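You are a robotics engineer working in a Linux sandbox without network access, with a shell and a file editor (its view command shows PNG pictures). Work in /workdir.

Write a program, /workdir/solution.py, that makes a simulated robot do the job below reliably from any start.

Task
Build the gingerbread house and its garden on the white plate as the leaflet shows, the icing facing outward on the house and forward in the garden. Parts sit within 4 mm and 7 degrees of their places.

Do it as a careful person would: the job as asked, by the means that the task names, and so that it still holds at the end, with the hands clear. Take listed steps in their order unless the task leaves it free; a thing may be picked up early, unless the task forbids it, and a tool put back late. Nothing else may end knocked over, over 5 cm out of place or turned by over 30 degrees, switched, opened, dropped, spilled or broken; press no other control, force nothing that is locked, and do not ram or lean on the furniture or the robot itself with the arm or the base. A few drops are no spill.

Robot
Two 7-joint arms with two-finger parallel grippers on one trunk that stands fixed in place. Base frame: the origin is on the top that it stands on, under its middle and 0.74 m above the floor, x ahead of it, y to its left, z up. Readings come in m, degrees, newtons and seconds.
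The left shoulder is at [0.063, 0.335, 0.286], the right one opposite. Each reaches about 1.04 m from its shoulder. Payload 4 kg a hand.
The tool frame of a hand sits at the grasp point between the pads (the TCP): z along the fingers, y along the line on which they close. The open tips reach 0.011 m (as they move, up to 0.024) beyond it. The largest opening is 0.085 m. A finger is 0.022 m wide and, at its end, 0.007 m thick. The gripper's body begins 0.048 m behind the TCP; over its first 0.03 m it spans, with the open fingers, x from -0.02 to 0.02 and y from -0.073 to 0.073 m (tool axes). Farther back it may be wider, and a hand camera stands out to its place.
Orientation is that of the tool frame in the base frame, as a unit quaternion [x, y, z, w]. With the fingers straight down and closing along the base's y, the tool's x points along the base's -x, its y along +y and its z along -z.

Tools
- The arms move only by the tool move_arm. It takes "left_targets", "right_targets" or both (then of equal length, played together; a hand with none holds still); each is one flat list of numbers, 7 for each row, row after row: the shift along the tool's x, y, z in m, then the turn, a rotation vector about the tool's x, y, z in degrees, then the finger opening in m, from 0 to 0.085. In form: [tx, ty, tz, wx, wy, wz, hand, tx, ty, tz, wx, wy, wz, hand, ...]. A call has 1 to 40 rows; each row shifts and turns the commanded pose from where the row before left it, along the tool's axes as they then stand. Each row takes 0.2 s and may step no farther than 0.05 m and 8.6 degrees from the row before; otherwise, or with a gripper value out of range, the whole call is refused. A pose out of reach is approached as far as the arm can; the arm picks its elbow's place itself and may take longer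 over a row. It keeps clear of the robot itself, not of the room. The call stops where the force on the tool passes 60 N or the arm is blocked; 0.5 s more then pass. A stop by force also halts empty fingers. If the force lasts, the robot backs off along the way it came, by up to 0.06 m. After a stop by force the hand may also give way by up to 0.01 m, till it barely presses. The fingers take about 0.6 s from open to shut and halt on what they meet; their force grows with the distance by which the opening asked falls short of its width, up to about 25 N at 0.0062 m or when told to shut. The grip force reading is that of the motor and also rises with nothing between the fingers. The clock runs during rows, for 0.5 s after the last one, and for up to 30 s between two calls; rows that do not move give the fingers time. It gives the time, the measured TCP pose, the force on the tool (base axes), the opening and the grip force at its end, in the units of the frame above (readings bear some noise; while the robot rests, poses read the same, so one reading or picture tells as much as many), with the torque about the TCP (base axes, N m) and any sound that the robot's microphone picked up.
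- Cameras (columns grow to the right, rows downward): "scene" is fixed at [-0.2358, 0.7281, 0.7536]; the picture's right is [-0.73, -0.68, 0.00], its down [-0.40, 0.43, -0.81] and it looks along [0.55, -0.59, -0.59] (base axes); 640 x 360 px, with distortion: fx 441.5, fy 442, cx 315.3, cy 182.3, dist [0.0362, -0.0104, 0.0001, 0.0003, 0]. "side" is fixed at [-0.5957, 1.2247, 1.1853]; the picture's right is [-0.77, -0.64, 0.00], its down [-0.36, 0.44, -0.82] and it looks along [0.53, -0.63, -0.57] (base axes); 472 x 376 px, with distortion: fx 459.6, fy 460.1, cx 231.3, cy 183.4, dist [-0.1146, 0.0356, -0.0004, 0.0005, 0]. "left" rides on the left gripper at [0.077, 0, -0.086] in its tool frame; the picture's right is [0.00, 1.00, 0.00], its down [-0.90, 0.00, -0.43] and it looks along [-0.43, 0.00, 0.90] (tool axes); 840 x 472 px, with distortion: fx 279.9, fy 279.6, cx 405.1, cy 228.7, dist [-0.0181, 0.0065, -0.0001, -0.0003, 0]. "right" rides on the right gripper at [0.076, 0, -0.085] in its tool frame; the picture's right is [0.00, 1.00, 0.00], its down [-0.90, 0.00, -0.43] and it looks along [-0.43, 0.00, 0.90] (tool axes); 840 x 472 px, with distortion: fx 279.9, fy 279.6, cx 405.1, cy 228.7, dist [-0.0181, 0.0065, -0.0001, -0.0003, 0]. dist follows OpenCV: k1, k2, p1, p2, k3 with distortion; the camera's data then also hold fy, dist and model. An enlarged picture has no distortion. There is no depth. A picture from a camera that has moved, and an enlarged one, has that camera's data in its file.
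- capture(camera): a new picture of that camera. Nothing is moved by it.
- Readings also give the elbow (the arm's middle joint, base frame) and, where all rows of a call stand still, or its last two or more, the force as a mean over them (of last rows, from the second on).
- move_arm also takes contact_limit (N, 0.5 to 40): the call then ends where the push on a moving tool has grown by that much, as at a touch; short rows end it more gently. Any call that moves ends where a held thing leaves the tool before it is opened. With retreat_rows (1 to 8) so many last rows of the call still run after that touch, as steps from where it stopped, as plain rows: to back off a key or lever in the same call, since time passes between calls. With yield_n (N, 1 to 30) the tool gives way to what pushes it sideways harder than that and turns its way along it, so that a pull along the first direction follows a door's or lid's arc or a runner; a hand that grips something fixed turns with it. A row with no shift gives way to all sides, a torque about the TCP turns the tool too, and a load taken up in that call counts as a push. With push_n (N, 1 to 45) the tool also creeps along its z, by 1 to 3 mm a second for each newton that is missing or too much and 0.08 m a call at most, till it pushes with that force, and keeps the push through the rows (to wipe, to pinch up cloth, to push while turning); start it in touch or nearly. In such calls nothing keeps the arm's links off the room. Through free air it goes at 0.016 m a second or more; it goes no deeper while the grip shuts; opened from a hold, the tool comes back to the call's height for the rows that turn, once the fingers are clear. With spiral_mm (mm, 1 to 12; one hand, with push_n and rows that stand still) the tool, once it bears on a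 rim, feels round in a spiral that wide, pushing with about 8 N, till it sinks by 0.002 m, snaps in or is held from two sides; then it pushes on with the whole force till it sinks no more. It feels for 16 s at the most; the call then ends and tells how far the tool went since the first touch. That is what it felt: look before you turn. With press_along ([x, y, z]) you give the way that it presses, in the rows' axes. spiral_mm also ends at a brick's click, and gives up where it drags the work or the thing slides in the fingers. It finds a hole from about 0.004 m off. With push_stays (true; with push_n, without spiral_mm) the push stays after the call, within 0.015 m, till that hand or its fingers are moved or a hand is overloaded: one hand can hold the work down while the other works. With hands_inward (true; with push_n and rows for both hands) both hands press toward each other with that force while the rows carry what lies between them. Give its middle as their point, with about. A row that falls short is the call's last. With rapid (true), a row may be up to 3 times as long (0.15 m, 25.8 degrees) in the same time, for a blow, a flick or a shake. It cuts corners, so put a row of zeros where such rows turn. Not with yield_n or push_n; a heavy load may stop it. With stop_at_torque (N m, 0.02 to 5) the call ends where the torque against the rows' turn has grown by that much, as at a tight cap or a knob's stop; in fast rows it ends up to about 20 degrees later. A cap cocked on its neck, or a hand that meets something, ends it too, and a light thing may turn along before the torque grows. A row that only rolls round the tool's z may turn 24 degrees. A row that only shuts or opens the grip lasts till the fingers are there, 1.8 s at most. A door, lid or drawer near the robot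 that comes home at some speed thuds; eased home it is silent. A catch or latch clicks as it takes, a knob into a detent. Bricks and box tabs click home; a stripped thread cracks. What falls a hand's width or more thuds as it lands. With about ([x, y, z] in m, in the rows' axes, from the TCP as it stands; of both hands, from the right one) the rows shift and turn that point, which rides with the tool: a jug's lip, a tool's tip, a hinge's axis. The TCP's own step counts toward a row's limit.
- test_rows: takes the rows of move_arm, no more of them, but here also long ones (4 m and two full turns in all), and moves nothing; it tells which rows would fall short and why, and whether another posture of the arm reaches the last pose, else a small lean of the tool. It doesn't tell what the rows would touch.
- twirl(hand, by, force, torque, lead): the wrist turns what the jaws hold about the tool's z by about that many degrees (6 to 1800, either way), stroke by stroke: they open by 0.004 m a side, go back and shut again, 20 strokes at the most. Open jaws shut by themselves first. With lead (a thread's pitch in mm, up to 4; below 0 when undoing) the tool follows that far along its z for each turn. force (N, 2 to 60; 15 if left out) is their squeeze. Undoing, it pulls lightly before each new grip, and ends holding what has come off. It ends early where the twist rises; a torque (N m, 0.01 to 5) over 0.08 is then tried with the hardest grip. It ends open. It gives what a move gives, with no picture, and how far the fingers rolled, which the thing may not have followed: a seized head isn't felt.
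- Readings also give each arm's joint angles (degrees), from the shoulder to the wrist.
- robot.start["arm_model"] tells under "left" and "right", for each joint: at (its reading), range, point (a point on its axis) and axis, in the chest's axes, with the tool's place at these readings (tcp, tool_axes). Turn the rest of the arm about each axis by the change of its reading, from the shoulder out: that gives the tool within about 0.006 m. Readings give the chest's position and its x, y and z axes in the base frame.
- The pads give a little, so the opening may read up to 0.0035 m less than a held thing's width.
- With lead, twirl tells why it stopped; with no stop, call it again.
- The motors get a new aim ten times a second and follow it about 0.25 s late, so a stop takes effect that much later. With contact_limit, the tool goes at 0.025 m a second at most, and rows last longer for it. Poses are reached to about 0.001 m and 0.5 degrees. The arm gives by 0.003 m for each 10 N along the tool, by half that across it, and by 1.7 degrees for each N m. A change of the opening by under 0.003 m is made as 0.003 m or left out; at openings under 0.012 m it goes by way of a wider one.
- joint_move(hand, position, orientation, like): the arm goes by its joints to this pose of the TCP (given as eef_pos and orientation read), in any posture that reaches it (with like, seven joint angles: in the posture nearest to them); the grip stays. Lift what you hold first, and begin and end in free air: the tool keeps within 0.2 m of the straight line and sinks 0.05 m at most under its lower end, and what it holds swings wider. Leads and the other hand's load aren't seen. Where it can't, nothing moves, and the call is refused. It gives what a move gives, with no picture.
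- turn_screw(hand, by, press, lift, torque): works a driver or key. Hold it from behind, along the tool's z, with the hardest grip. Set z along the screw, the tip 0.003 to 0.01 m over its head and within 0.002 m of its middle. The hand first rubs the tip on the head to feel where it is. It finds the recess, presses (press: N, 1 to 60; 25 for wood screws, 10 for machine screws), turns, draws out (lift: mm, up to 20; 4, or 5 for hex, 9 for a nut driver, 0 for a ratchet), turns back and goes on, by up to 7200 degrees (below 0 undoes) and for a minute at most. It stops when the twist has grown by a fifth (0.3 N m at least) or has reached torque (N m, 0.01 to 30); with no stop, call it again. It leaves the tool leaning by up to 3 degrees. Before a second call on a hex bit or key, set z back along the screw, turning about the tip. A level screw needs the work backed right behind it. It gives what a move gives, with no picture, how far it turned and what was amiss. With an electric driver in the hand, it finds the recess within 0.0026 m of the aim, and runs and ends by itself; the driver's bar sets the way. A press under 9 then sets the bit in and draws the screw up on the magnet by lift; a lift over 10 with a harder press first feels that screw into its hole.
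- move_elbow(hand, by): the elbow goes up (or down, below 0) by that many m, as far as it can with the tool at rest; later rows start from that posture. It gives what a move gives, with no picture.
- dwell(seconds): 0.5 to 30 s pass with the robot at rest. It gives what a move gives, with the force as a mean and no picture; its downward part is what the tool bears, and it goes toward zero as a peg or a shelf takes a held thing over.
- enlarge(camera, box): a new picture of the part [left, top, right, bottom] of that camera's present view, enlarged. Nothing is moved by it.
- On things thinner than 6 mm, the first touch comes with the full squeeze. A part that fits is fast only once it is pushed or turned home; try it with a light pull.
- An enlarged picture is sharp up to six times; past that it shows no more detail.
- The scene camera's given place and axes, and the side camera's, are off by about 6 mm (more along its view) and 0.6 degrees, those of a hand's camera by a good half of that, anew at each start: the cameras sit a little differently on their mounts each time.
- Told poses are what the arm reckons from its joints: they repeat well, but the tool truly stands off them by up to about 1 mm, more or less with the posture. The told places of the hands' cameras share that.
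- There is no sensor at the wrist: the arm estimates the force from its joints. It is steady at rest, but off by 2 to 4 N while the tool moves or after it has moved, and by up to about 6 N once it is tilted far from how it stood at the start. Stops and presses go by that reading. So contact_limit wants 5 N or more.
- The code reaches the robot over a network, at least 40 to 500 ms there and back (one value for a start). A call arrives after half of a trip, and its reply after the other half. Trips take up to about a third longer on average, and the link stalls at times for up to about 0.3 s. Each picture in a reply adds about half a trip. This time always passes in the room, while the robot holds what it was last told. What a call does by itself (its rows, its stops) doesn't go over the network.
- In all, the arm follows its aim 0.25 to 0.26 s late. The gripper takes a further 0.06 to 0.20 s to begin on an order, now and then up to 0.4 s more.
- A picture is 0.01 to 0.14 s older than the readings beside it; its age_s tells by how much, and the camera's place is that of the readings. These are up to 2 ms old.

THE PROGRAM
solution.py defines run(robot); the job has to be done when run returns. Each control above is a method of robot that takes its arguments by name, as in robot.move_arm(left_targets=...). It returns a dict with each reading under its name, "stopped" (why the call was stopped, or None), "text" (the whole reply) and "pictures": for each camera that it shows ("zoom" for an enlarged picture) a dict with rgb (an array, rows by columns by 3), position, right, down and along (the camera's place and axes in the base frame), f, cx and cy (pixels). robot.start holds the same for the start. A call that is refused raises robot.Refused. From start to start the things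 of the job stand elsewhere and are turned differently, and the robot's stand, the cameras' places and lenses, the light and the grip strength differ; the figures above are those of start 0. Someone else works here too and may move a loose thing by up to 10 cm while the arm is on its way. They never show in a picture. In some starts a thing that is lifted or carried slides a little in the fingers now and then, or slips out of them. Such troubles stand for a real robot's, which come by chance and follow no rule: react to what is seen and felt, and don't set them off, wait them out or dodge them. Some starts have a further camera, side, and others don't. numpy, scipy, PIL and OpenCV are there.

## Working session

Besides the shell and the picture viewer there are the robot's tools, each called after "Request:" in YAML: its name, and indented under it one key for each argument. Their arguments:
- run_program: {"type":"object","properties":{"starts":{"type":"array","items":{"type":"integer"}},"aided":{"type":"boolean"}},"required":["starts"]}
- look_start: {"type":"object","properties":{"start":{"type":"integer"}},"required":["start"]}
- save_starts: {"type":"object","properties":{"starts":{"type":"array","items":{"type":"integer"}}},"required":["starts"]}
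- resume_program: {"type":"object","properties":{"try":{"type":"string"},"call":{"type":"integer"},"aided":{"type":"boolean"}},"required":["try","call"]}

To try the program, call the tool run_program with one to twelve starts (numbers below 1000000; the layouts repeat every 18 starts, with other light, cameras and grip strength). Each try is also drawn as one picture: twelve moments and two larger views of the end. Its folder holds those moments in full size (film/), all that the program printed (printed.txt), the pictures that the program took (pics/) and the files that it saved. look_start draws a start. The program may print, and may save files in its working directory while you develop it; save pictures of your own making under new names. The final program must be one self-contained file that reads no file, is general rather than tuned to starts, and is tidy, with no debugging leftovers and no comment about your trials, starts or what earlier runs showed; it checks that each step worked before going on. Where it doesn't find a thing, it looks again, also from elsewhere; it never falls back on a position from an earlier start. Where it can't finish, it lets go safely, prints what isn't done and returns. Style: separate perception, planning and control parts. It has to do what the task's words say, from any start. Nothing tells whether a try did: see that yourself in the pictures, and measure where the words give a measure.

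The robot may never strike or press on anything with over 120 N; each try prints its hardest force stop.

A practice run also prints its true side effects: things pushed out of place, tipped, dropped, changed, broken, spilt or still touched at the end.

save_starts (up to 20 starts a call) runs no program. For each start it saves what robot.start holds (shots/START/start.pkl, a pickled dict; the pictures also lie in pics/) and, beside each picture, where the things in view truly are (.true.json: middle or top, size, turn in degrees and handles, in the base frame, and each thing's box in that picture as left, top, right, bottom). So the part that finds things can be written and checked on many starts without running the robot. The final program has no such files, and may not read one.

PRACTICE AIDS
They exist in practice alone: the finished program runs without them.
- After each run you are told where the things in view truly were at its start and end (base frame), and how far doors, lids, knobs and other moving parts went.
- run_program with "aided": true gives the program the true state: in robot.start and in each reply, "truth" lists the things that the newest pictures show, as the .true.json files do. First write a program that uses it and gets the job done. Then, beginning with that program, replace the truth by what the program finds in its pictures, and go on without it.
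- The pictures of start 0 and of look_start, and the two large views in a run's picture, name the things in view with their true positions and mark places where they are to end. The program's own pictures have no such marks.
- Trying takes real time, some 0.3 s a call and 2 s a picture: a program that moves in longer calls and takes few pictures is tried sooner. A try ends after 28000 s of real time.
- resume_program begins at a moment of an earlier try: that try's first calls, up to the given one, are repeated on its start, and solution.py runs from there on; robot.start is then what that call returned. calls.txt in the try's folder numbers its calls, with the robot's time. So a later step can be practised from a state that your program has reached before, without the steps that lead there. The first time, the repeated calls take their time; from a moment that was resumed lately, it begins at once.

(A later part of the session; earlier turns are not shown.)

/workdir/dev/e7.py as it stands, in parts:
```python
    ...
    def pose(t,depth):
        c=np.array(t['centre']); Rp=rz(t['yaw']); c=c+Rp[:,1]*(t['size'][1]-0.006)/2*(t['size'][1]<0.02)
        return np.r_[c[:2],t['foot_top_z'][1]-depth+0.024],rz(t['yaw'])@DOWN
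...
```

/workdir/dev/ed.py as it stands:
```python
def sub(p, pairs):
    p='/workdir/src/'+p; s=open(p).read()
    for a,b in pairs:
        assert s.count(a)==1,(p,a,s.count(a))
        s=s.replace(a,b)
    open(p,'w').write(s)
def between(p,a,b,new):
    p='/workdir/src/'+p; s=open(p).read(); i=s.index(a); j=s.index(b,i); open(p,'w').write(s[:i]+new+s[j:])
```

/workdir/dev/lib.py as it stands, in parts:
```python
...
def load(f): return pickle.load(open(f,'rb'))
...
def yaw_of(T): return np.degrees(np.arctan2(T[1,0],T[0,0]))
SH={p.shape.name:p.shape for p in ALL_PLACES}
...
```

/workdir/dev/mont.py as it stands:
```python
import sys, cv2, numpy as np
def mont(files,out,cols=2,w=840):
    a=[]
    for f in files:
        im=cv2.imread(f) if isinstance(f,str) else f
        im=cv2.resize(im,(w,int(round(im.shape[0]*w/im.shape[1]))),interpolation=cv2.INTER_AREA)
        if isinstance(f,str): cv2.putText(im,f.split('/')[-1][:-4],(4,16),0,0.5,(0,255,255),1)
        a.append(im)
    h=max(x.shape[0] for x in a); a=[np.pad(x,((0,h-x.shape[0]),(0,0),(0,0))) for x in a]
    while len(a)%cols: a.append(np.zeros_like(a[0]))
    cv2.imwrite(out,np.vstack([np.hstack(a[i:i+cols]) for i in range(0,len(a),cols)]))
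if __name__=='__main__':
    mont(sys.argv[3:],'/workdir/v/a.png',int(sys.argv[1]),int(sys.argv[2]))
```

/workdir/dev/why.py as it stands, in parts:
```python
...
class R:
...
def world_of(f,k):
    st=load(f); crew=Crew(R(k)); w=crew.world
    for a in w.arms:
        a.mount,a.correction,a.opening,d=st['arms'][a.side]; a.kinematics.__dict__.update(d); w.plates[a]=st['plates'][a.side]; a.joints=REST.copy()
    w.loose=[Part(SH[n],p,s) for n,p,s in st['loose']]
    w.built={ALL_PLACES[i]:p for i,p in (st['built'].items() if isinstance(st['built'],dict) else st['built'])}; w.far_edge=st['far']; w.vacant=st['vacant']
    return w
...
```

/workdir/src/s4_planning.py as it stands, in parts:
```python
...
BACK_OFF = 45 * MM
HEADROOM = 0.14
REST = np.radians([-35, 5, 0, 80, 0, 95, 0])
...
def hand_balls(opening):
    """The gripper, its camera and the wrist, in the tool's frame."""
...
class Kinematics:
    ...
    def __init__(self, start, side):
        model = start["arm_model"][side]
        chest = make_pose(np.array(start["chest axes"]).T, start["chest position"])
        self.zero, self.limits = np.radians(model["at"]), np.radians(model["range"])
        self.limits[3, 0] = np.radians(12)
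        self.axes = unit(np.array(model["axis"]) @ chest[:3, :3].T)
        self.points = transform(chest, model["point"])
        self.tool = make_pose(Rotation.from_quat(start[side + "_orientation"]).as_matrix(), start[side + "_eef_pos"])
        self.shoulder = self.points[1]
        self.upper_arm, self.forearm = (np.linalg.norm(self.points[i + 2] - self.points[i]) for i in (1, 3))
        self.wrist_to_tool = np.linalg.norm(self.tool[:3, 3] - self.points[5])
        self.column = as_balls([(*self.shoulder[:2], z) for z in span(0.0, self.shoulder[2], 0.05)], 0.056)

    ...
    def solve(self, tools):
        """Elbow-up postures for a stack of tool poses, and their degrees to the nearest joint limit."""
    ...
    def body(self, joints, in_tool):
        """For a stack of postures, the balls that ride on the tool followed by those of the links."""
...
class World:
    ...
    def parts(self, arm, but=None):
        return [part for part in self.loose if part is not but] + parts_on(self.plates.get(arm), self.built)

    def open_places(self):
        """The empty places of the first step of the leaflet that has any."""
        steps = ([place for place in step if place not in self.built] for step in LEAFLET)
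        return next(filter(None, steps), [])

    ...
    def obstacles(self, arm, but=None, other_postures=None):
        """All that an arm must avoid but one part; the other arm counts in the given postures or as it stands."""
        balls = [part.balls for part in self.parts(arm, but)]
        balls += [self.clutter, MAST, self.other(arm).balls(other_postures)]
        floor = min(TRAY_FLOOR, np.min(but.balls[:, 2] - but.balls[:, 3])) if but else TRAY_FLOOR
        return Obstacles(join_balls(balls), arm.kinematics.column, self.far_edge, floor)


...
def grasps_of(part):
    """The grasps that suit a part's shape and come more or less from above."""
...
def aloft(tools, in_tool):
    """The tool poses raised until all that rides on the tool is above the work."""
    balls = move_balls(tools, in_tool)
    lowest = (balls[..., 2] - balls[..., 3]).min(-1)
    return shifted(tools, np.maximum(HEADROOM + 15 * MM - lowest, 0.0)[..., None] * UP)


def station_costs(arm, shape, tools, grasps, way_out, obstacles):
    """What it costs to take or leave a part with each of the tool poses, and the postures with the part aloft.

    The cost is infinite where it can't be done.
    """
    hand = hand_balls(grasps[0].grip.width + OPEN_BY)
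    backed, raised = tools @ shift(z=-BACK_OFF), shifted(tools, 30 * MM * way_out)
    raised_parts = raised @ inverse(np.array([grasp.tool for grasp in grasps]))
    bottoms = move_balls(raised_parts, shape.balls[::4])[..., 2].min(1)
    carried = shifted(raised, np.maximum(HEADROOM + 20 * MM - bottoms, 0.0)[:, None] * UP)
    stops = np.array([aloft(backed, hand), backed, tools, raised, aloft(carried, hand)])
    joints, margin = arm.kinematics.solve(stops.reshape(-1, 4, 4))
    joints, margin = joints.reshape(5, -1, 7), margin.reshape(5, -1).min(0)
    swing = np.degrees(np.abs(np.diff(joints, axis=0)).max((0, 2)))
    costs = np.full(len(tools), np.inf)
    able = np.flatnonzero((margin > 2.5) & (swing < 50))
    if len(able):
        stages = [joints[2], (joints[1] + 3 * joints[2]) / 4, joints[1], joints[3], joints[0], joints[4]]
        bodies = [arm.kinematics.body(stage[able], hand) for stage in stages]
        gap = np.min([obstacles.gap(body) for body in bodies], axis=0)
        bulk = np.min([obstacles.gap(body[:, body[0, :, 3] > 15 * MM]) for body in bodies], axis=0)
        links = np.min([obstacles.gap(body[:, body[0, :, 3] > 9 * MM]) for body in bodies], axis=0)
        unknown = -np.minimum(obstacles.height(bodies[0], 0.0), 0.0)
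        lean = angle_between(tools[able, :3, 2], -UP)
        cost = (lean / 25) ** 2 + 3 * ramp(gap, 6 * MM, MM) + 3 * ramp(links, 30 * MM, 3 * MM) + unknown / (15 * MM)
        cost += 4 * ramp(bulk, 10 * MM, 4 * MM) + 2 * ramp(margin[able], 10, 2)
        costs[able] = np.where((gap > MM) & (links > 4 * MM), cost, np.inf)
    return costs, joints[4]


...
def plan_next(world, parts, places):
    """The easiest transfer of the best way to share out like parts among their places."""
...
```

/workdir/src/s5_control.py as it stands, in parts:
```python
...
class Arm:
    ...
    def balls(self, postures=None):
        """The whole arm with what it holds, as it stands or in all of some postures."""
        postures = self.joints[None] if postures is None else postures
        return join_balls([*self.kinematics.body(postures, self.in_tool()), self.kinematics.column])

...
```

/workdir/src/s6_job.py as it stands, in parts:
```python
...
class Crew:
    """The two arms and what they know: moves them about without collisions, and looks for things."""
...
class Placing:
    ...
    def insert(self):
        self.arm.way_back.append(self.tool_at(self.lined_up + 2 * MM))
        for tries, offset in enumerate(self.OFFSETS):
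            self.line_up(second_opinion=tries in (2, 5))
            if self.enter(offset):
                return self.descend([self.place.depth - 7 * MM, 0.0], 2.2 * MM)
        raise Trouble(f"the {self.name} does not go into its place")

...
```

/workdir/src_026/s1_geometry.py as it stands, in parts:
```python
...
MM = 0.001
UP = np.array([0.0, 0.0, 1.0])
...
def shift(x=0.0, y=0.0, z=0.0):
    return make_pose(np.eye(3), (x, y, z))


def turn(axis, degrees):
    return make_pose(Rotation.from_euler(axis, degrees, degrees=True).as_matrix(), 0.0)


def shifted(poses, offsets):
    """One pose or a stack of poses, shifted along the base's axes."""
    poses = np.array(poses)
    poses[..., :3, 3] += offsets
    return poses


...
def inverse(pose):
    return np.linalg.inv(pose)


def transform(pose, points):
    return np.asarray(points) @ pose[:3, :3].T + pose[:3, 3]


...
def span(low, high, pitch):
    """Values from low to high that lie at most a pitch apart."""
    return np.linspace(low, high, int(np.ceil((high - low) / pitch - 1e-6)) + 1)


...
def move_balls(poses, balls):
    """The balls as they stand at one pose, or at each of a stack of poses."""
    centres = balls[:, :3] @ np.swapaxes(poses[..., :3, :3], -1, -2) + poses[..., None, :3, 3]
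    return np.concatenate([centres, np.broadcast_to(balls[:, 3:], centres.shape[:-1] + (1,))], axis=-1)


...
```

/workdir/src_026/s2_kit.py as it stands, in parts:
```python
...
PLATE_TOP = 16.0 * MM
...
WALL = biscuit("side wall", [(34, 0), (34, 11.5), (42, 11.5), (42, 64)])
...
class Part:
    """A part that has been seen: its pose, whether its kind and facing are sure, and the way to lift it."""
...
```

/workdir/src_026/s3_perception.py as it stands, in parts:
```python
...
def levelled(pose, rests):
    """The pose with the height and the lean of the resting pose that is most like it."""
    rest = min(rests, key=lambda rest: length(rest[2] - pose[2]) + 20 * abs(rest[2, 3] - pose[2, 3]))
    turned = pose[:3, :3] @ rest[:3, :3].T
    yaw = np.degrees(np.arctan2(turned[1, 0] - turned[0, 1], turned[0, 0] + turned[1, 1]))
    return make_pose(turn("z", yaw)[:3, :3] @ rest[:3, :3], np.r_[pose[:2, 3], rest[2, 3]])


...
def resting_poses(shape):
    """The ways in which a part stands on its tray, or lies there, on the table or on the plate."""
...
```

```bash
cd /workdir/dev && python3 why.py | awk '$3!="0"' | grep "left.* 0.[4-7][0-9]* \|right.* -0.[012][0-9]* " | cut -c1-150; cat > /tmp/t.py <<'E'
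import sys; sys.path.insert(0,'/workdir/dev')
from why import *
w=world_of('/workdir/runs/026_start90/state02_c147.pkl',0)
part=[p for p in w.loose if p.shape is WALL][0]
print(np.degrees(w.arms[1].kinematics.limits).T)
for arm in w.arms:
  ob=w.obstacles(arm,part,REST[None])
  for g in grasps_of(part):
    if abs(transform(g.tool,g.spot)[0])>1e-3: continue
    t=g.tool[0,2]
    if arm.side=='right' and -.4<t<-.1 or arm.side=='left' and .3<t<.6:
        tool=part.pose@g.tool; hand=hand_balls(.016); backed=tool@shift(z=-BACK_OFF); raised=shifted(tool,30*MM*UP)
        bottom=move_balls(raised@inverse(g.tool),part.shape.balls[::4])[:,2].min()
        stops=np.array([aloft(backed,hand),backed,tool,raised,aloft(shifted(raised,max(HEADROOM+.02-bottom,0)*UP),hand)])
        j,m=arm.kinematics.solve(stops); b=arm.kinematics.body(j,hand)
        D=np.linalg.norm(b[:,:,None,:3]-ob.coarse[:,:3],axis=-1)-b[:,:,None,3]-ob.coarse[:,3]; s,i,k=np.unravel_index(D.argmin(),D.shape)
        print(arm.side,t.round(2),g.tool[1,1].round(),m,np.degrees(j[m.argmin()]).round(),'| stop',s,'ball',b[s,i]/MM,'vs',ob.coarse[k]/MM,D.min()/MM)
E
python3 /tmp/t.py
```

```text
right x -16 -0.09 1.0 m -90.0 sw  31 gap   0.4 links   0.4 c  inf | m  16.0 sw  26 gap  36.3 links  36.3 c  0.0
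right x -16 -0.09 -1.0 m -90.0 sw  31 gap   0.4 links   0.4 c  inf | m  16.0 sw  26 gap  35.7 links  35.7 c  0.0
right x -16 -0.17 1.0 m   4.4 sw  22 gap   0.1 links   0.1 c  inf | m  18.5 sw  25 gap  30.6 links  30.6 c  0.2
right x -16 -0.17 -1.0 m   4.4 sw  22 gap   0.1 links   0.1 c  inf | m  18.5 sw  25 gap  30.0 links  30.0 c  0.2
right x -16 -0.26 1.0 m  23.9 sw  18 gap   3.2 links   3.2 c  inf | m  21.2 sw  24 gap  24.9 links  24.9 c  1.0
right x -16 -0.26 -1.0 m   6.6 sw  18 gap   3.1 links   3.1 c  inf | m  21.2 sw  24 gap  24.4 links  24.4 c  1.1
right x  16 0.0 -1.0 m -90.0 sw  34 gap  -0.1 links  -0.1 c  inf | m  15.8 sw  26 gap   9.0 links   9.0 c  2.3
right x  16 -0.09 1.0 m   6.8 sw  22 gap  -0.2 links  -0.2 c  inf | m  19.1 sw  25 gap   4.9 links   4.9 c  3.5
right x  16 -0.09 -1.0 m   5.7 sw  22 gap  -0.3 links  -0.3 c  inf | m  19.1 sw  25 gap   4.3 links   4.3 c  3.9
left x -16 0.77 1.0 m  18.0 sw  23 gap  14.9 links  14.9 c  5.7 | m  29.9 sw  18 gap -52.9 links -52.9 c  inf
left x -16 0.71 1.0 m  14.7 sw  24 gap  27.1 links  27.1 c  3.6 | m  28.9 sw  19 gap -44.0 links -44.0 c  inf
left x -16 0.64 1.0 m  11.3 sw  26 gap  39.2 links  39.2 c  2.6 | m  28.2 sw  19 gap -31.3 links -31.3 c  inf
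left x -16 0.57 1.0 m   8.0 sw  28 gap  40.0 links  40.0 c  2.5 | m  27.8 sw  19 gap -19.6 links -19.6 c  inf
left x -16 0.5 1.0 m   4.6 sw  29 gap  40.0 links  40.0 c  2.8 | m  27.7 sw  18 gap -12.3 links -12.3 c  inf
left x -16 0.5 -1.0 m   2.1 sw  29 gap  40.0 links  40.0 c  inf | m  27.7 sw  18 gap  24.8 links  24.8 c  2.0
left x -16 0.42 -1.0 m   1.3 sw  31 gap  40.0 links  40.0 c  inf | m  26.6 sw  18 gap  37.2 links  37.2 c  1.0
left x  16 0.77 1.0 m  12.6 sw  24 gap  14.9 links  14.9 c  5.7 | m  28.4 sw  20 gap -38.7 links -38.7 c  inf
left x  16 0.71 1.0 m   9.4 sw  26 gap  27.1 links  27.1 c  3.7 | m  27.7 sw  21 gap -25.5 links -25.5 c  inf
left x  16 0.64 1.0 m   6.1 sw  28 gap  35.0 links  35.0 c  3.5 | m  27.3 sw  21 gap -12.0 links -12.0 c  inf
left x  16 0.57 1.0 m   2.9 sw  30 gap  30.5 links  30.5 c  3.8 | m  27.3 sw  21 gap   1.5 links   1.5 c  inf
left x  16 0.57 -1.0 m  -1.5 sw  30 gap  29.9 links  29.9 c  inf | m  27.3 sw  21 gap  14.1 links  26.2 c  2.4
left x  16 0.5 1.0 m  -0.3 sw  32 gap  25.9 links  25.9 c  inf | m  27.5 sw  20 gap   9.7 links   9.7 c  3.9
left x  16 0.5 -1.0 m  -0.3 sw  32 gap  25.4 links  25.4 c  inf | m  27.5 sw  20 gap  14.3 links  25.9 c  1.9
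left x  16 0.42 1.0 m  -3.4 sw  34 gap  21.6 links  21.6 c  inf | m  25.1 sw  18 gap  14.7 links  20.2 c  2.1
left x  16 0.42 -1.0 m  -3.4 sw  34 gap  21.0 links  21.0 c  inf | m  25.1 sw  18 gap  14.5 links  23.2 c  1.8
[[-175. -126. -175.   12. -175. -117. -175.]
 [ 175.  126.  175.  145.  175.  117.  175.]]
right -0.17 1.0 [28.47 35.02 35.03 33.08 16.48] [79. 58.  0. 28. -2. 84. 11.] | stop 0 ball [127.86 354.75 240.07  10.  ] vs [ 64.07 333.59 238.25  56.  ] 1.2409771371366674
right -0.17 -1.0 [6.5  6.85 6.87 6.71 6.  ] [  79.   58.    0.   28.   -2.   84. -169.] | stop 0 ball [127.92 354.18 239.95  10.  ] vs [ 64.07 333.59 238.25  56.  ] 1.1178326390719888
right -0.26 1.0 [41.   43.2  39.99 43.52 30.83] [79. 51.  0. 43. -3. 71. 12.] | stop 0 ball [127.9  344.51 238.54  10.  ] vs [ 64.07 333.59 238.25  56.  ] -1.240487614945454
right -0.26 -1.0 [7.88 8.52 8.55 8.25 7.07] [  79.   51.    0.   43.   -3.   71. -168.] | stop 0 ball [127.96 343.95 238.37  10.  ] vs [ 64.07 333.59 238.25  56.  ] -1.2729252467840872
right -0.34 1.0 [41.03 32.37 29.65 33.17 41.67] [78. 55.  0. 66. -6. 40. 16.] | stop 0 ball [127.93 334.56 236.4   10.  ] vs [ 64.07 333.59 238.25  56.  ] -2.1002391738391553
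right -0.34 -1.0 [ 9.91 11.12 11.17 10.6   8.58] [  78.   47.    0.   54.   -5.   60. -166.] | stop 0 ball [127.99 334.02 236.19  10.  ] vs [ 64.07 333.59 238.25  56.  ] -2.038659191424319
left 0.57 1.0 [15.53 10.87  5.39  6.46 16.18] [-63.  33.   0. 140. -24.  41.  -5.] | stop 4 ball [ 61.14 343.61 390.34  55.  ] vs [-84.44   0.   327.65  40.  ] 283.4097102618722
left 0.57 -1.0 [10.04  4.7  -0.27  3.59 14.14] [-63.  33.   0. 140. -24.  41. 175.] | stop 4 ball [ 61.14 343.61 390.34  55.  ] vs [-84.44   0.   327.65  40.  ] 283.4097102618722
left 0.5 1.0 [12.94  7.52  2.12  3.59 14.85] [-60.  30.   0. 143. -25.  37.  -6.] | stop 4 ball [ 57.66 336.36 391.    55.  ] vs [-84.44   0.   327.65  40.  ] 275.6004088424591
left 0.5 -1.0 [12.78  7.04  1.15  3.59 14.85] [-60.  30.   0. 143. -25.  37. 174.] | stop 4 ball [ 57.66 336.36 391.    55.  ] vs [-84.44   0.   327.65  40.  ] 275.6004088424591
left 0.42 1.0 [10.41  4.28 -1.09  0.79 13.54] [-57.  26.   0. 146. -26.  32.  -8.] | stop 4 ball [ 53.59 329.62 391.02  55.  ] vs [-84.44   0.   327.65  40.  ] 267.92959491762923
left 0.42 -1.0 [10.41  4.28 -1.09  0.79 13.54] [-57.  26.   0. 146. -26.  32. 172.] | stop 4 ball [ 53.59 329.62 391.02  55.  ] vs [-84.44   0.   327.65  40.  ] 267.92959491762923
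left 0.34 1.0 [ 7.97  1.18 -4.2  -1.92 12.26] [-53.  22.   0. 149. -27.  27. -11.] | stop 4 ball [ 48.86 323.73 390.43  55.  ] vs [-84.44   0.   327.65  40.  ] 260.68399597815477
left 0.34 -1.0 [ 7.97  1.18 -4.2  -1.92 12.26] [-53.  22.   0. 149. -27.  27. 169.] | stop 4 ball [ 48.86 323.73 390.43  55.  ] vs [-84.44   0.   327.65  40.  ] 260.68399597815477
```

```bash
cd /workdir/dev && cat > mc.py <<'E'
import os,sys
os.environ['OMP_NUM_THREADS']=os.environ['OPENBLAS_NUM_THREADS']='1'
from why import *
import lib
P=load('parts.pkl')
def sample(seed):
    rng=np.random.default_rng(seed); k=seed%18; plate,ps=P[k]
    w=Crew(R(k)).world
    for a in w.arms: a.joints=REST.copy()
    gable=max((p[:2,3] for n,p in ps if 'gable' in n),key=lambda c:c[0]); stand=np.round((gable-[0.443,0.334])/0.05)*0.05
    if seed>=18*2:
        xy=np.array([rng.uniform(.234,.324),rng.uniform(-.067,-.026)])+stand
        plate=shift(*xy,PLATE_TOP)@turn('z',rng.choice([-90,-90,0,90,180])+rng.uniform(-22,22))
    j=lambda:shift(*rng.normal(0,1.2*MM,2))
    w.plates={a:j()@plate for a in w.arms}
    w.loose=[Part(SH[n],j()@levelled(p,resting_poses(SH[n]))) for n,p in ps]
    w.far_edge=max(p.balls[:,0].max() for p in w.loose)
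    return w,k,stand,plate
def play(w):
    out=[]
    while w.open_places():
        places=w.open_places(); place=places[0]; parts=[p for p in w.loose if p.shape is place.shape]
        if parts[0].lies: t=None
        else: t=plan_next(w,parts,[p for p in places if p.shape is place.shape])
        if t is None:
            if not parts[0].lies: out.append(place.shape.name[:4].upper()+'!!')
            w.loose.remove(parts[0]); w.built[place]=place.pose
        else:
            if t.cost>7: out.append('%s%s%.0f'%(place.shape.name[:2],t.arm.side[0].upper(),t.cost))
            w.loose.remove(t.part); w.built[t.place]=t.goal
    return out
if __name__=='__main__':
    for seed in eval(sys.argv[1]):
        w,k,stand,plate=sample(seed); out=play(w)
        if out: print(seed,'L%d'%k,stand,(plate[:2,3]/MM).round(),'%.0f'%yaw_of(plate),' '.join(out),flush=True)
E
time (python3 mc.py 'range(0,144,2)' > /tmp/m0 2>&1 & python3 mc.py 'range(1,144,2)' > /tmp/m1 2>&1; wait); sort -n /tmp/m0 /tmp/m1
```

```text
Still running in the background as job /tmp/bash_jobs.1000/24c5b1f24c7a (pid 9252).
```

```bash
cat /tmp/bash_jobs.1000/24c5b1f24c7a/stdout /tmp/bash_jobs.1000/24c5b1f24c7a/stderr | tail -80
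```

```text
0 L0 [-0.05  0.05] [184. -11.] -91 SIDE!! giR7
3 L3 [0.   0.05] [269.  20.] 7 caR8
13 L13 [-0.05  0.  ] [270. -58.] 3 siL12
18 L0 [-0.05  0.05] [184. -11.] -91 SIDE!! giR7
21 L3 [0.   0.05] [269.  20.] 7 caR8
31 L13 [-0.05  0.  ] [270. -58.] 3 siL10
39 L3 [0.   0.05] [279.   5.] 81 caR8
43 L7 [-0.05  0.  ] [243. -65.] 15 siL12
46 L10 [-0.05  0.  ] [266. -64.] 5 siL11
47 L11 [-0.05  0.  ] [251. -36.] -17 siL9
57 L3 [0.   0.05] [296.   2.] 173 caR9
61 L7 [-0.05  0.  ] [218. -35.] 9 siL10
65 L11 [-0.05  0.  ] [188. -46.] -102 siR10 giR8
67 L13 [-0.05  0.  ] [221. -62.] -9 siL12
83 L11 [-0.05  0.  ] [212. -65.] -98 siR7
85 L13 [-0.05  0.  ] [188. -48.] -1 siL10 trR8
90 L0 [-0.05  0.05] [218.  11.] -94 siL9
93 L3 [0.   0.05] [323.   5.] -93 caR8
97 L7 [-0.05  0.  ] [245. -49.] 21 siR7
111 L3 [0.   0.05] [248. -10.] 97 caR8
118 L10 [-0.05  0.  ] [268. -29.] -13 siL10
136 L10 [-0.05  0.  ] [195. -64.] -96 siR10

real	10m9.595s
user	19m40.813s
sys	0m16.838s
```

```bash
cd /workdir/dev && python3 - <<'E'
from ed import *
sub('s4_planning.py',[
("span(0.0, self.shoulder[2], 0.05)], 0.056)","span(0.0, self.shoulder[2], 0.05)], 0.053)"),
("(margin > 2.5) & (swing < 50)","(margin > 1) & (swing < 50)"),
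])
E
grep -B32 -A3 "did not get hold" ../runs/026_start85/log.txt | cut -c1-150; sed -i 's/if t.cost>7/if t.cost>6/' mc.py; sed -i 's/if seed>=18\*2:/if seed%1000>=18*2:/' mc.py; python3 mc.py '[0,18,9000,9018,18000,18018]' & python3 mc.py '[13,31,43,65,67,136]'; wait
```

```text
[ 514 c313]    > k096_put
[ 514 c313]    part q 0.93 [(116, 126), (154, 164)] [ 0.37  0.01 -0.26  0.02  0.05  0.03] from seat [ 0.29 -0.14 14.82  0.11 -0.    0.06]
[ 516 c314]     h 12.5 lag 0.2 push 1.5 [-0.29  0.28  0.22  0.11 -0.    0.06] F [ 0.5 -1.4  0.9] g 6.6/2.5
[ 517 c315]     h 9.9 lag -0.1 push -1.5 [ 0.18 -0.34 -0.08  0.11 -0.    0.06] F [ 0.2 -0.7 -0.6] g 6.6/2.4
[ 518 c316]     h 7.9 lag 0.1 push -0.3 [ 0.27 -0.54  0.12  0.11 -0.    0.06] F [-0.3 -1.7  0.6] g 6.6/2.2
[ 518 c317]    plate q 0.98 n 223 [-0.15  0.53  0.07  0.02  0.02 -0.03]
[ 518 c318]    plate q 1.00 n 158 [-0.01 -0.01 -0.04 -0.   -0.   -0.01]
[ 518 c318]    > k097_put
[ 518 c318]    > k098_put
[ 518 c318]    part q 0.93 [(112, 112), (98, 115)] [-0.28  1.22  0.26  0.34  0.13 -0.05] from seat [0.15 0.14 8.22 0.42 0.11 0.04]
[ 518 c318]   enter rise 0.4 far 0.8
[ 519 c319]     h 4.5 lag 0.5 push -1.5 [-0.24 -0.16  0.46  0.08 -0.02  0.09] F [ 0.4 -2.4 -0.9] g 6.6/2.4
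[ 521 c320]     h 0.6 lag 0.5 push -0.4 [-0.14 -0.17  0.46  0.08 -0.02  0.09] F [-0.7 -2.   0.2] g 6.6/2.4
[ 524 c323]    plate q 1.00 n 278 [ 0.02 -0.63 -0.02 -0.02 -0.02  0.01]
[ 524 c324]    plate q 1.00 n 160 [ 0.   -0.    0.04  0.01  0.    0.01]
[ 524 c324]    > k099_put
[ 524 c324]    > k100_put
[ 524 c324]    part q 0.91 [(150, 153), (73, 92)] [-0.31 -0.4   1.56 -0.03  0.05  0.  ] from seat [-0.34  0.24  1.57 -0.01  0.07 -0.  ]
[ 530 c327] STATE 4
[ 530 c327] == roof by right cost 3.9
[ 549 c335]    > k101_pick
[ 549 c335]   pick look q 1.00 n 220 [-0.58  0.1   0.91  0.01 -0.33  0.01]
[ 551 c337]    > k102_pick
[ 551 c337]   pick look q 1.00 n 196 [ 0.08  0.23  0.09 -0.08  0.03 -0.02]
[ 554 c339]   at grasp [ 0.42  0.04  0.13 -0.12  0.12 -0.16]
[ 556 c340]    grip 18.3 -> 18.9 0.1 N
[ 558 c341]    grip 18.0 -> 17.5 0.0 N
[ 559 c342]    grip 16.6 -> 16.8 0.1 N
[ 561 c343]    grip 16.2 -> 16.8 0.0 N
[ 563 c344]    grip 16.2 -> 16.8 0.0 N
[ 564 c345]    grip 16.1 -> 15.7 0.0 N
[ 566 c346]    grip 15.1 -> 14.7 0.0 N
[ 567 c347] TROUBLE the fingers did not get hold of the roof
[ 589 c359]    > k103_view
[ 589 c359] plate [270.1  -59.01  16.  ] 2.07 0.9859437751004017
[ 606 c366]    > k104_view
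13 L13 [-0.05  0.  ] [270. -58.] 3 siR7
0 L0 [-0.05  0.05] [184. -11.] -91 siL10 giR7
18 L0 [-0.05  0.05] [184. -11.] -91 siL10 giR7
43 L7 [-0.05  0.  ] [243. -65.] 15 siR7
9000 L0 [-0.05  0.05] [184. -11.] -91 siR6 giR7
65 L11 [-0.05  0.  ] [188. -46.] -102 siR8 giR8
9018 L0 [-0.05  0.05] [184. -11.] -91 siL10 giR7
67 L13 [-0.05  0.  ] [221. -62.] -9 siR7
18000 L0 [-0.05  0.05] [184. -11.] -91 siR7 giR7
136 L10 [-0.05  0.  ] [195. -64.] -96 siR9
18018 L0 [-0.05  0.05] [184. -11.] -91 siL10 giR7
```

```bash
cd /workdir && wc -l src/*.py && grep -n "roof" runs/026_start85/log.txt | head -60
```

```text
   129 src/s1_geometry.py
   279 src/s2_kit.py
   453 src/s3_perception.py
   461 src/s4_planning.py
   187 src/s5_control.py
   570 src/s6_job.py
  2079 total
27:[ 134 c47]    found roof [361.43 198.14  14.12] -0.17 q 0.99 True
28:[ 134 c47]    found roof [217.84 198.81  14.16] -0.23 q 0.99 True
328:[ 530 c327] == roof by right cost 3.9
341:[ 567 c347] TROUBLE the fingers did not get hold of the roof
358:[ 629 c378]    again roof q 0.91 [-0.07  0.01  0.32  0.03 -0.03  0.07]
359:[ 629 c378]    again roof q 0.13 [-1.88 -0.    3.55 -0.   -0.74 -0.  ]
360:[ 629 c378]    found roof [224.75 227.97  14.12] 0.62 q 0.97 True
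361:[ 629 c378] == roof by right cost 4.1
429:[ 731 c443] == roof by left cost 4.6
877:[1430 c896]    inspect roof q 0.77 n 393 [   0.06    0.06    0.16   -0.17 -179.78   -0.26]
878:[1430 c896]    inspect roof q 0.74 n 433 [  -0.96   -0.4     0.32   -0.07 -179.87   -0.18]
```

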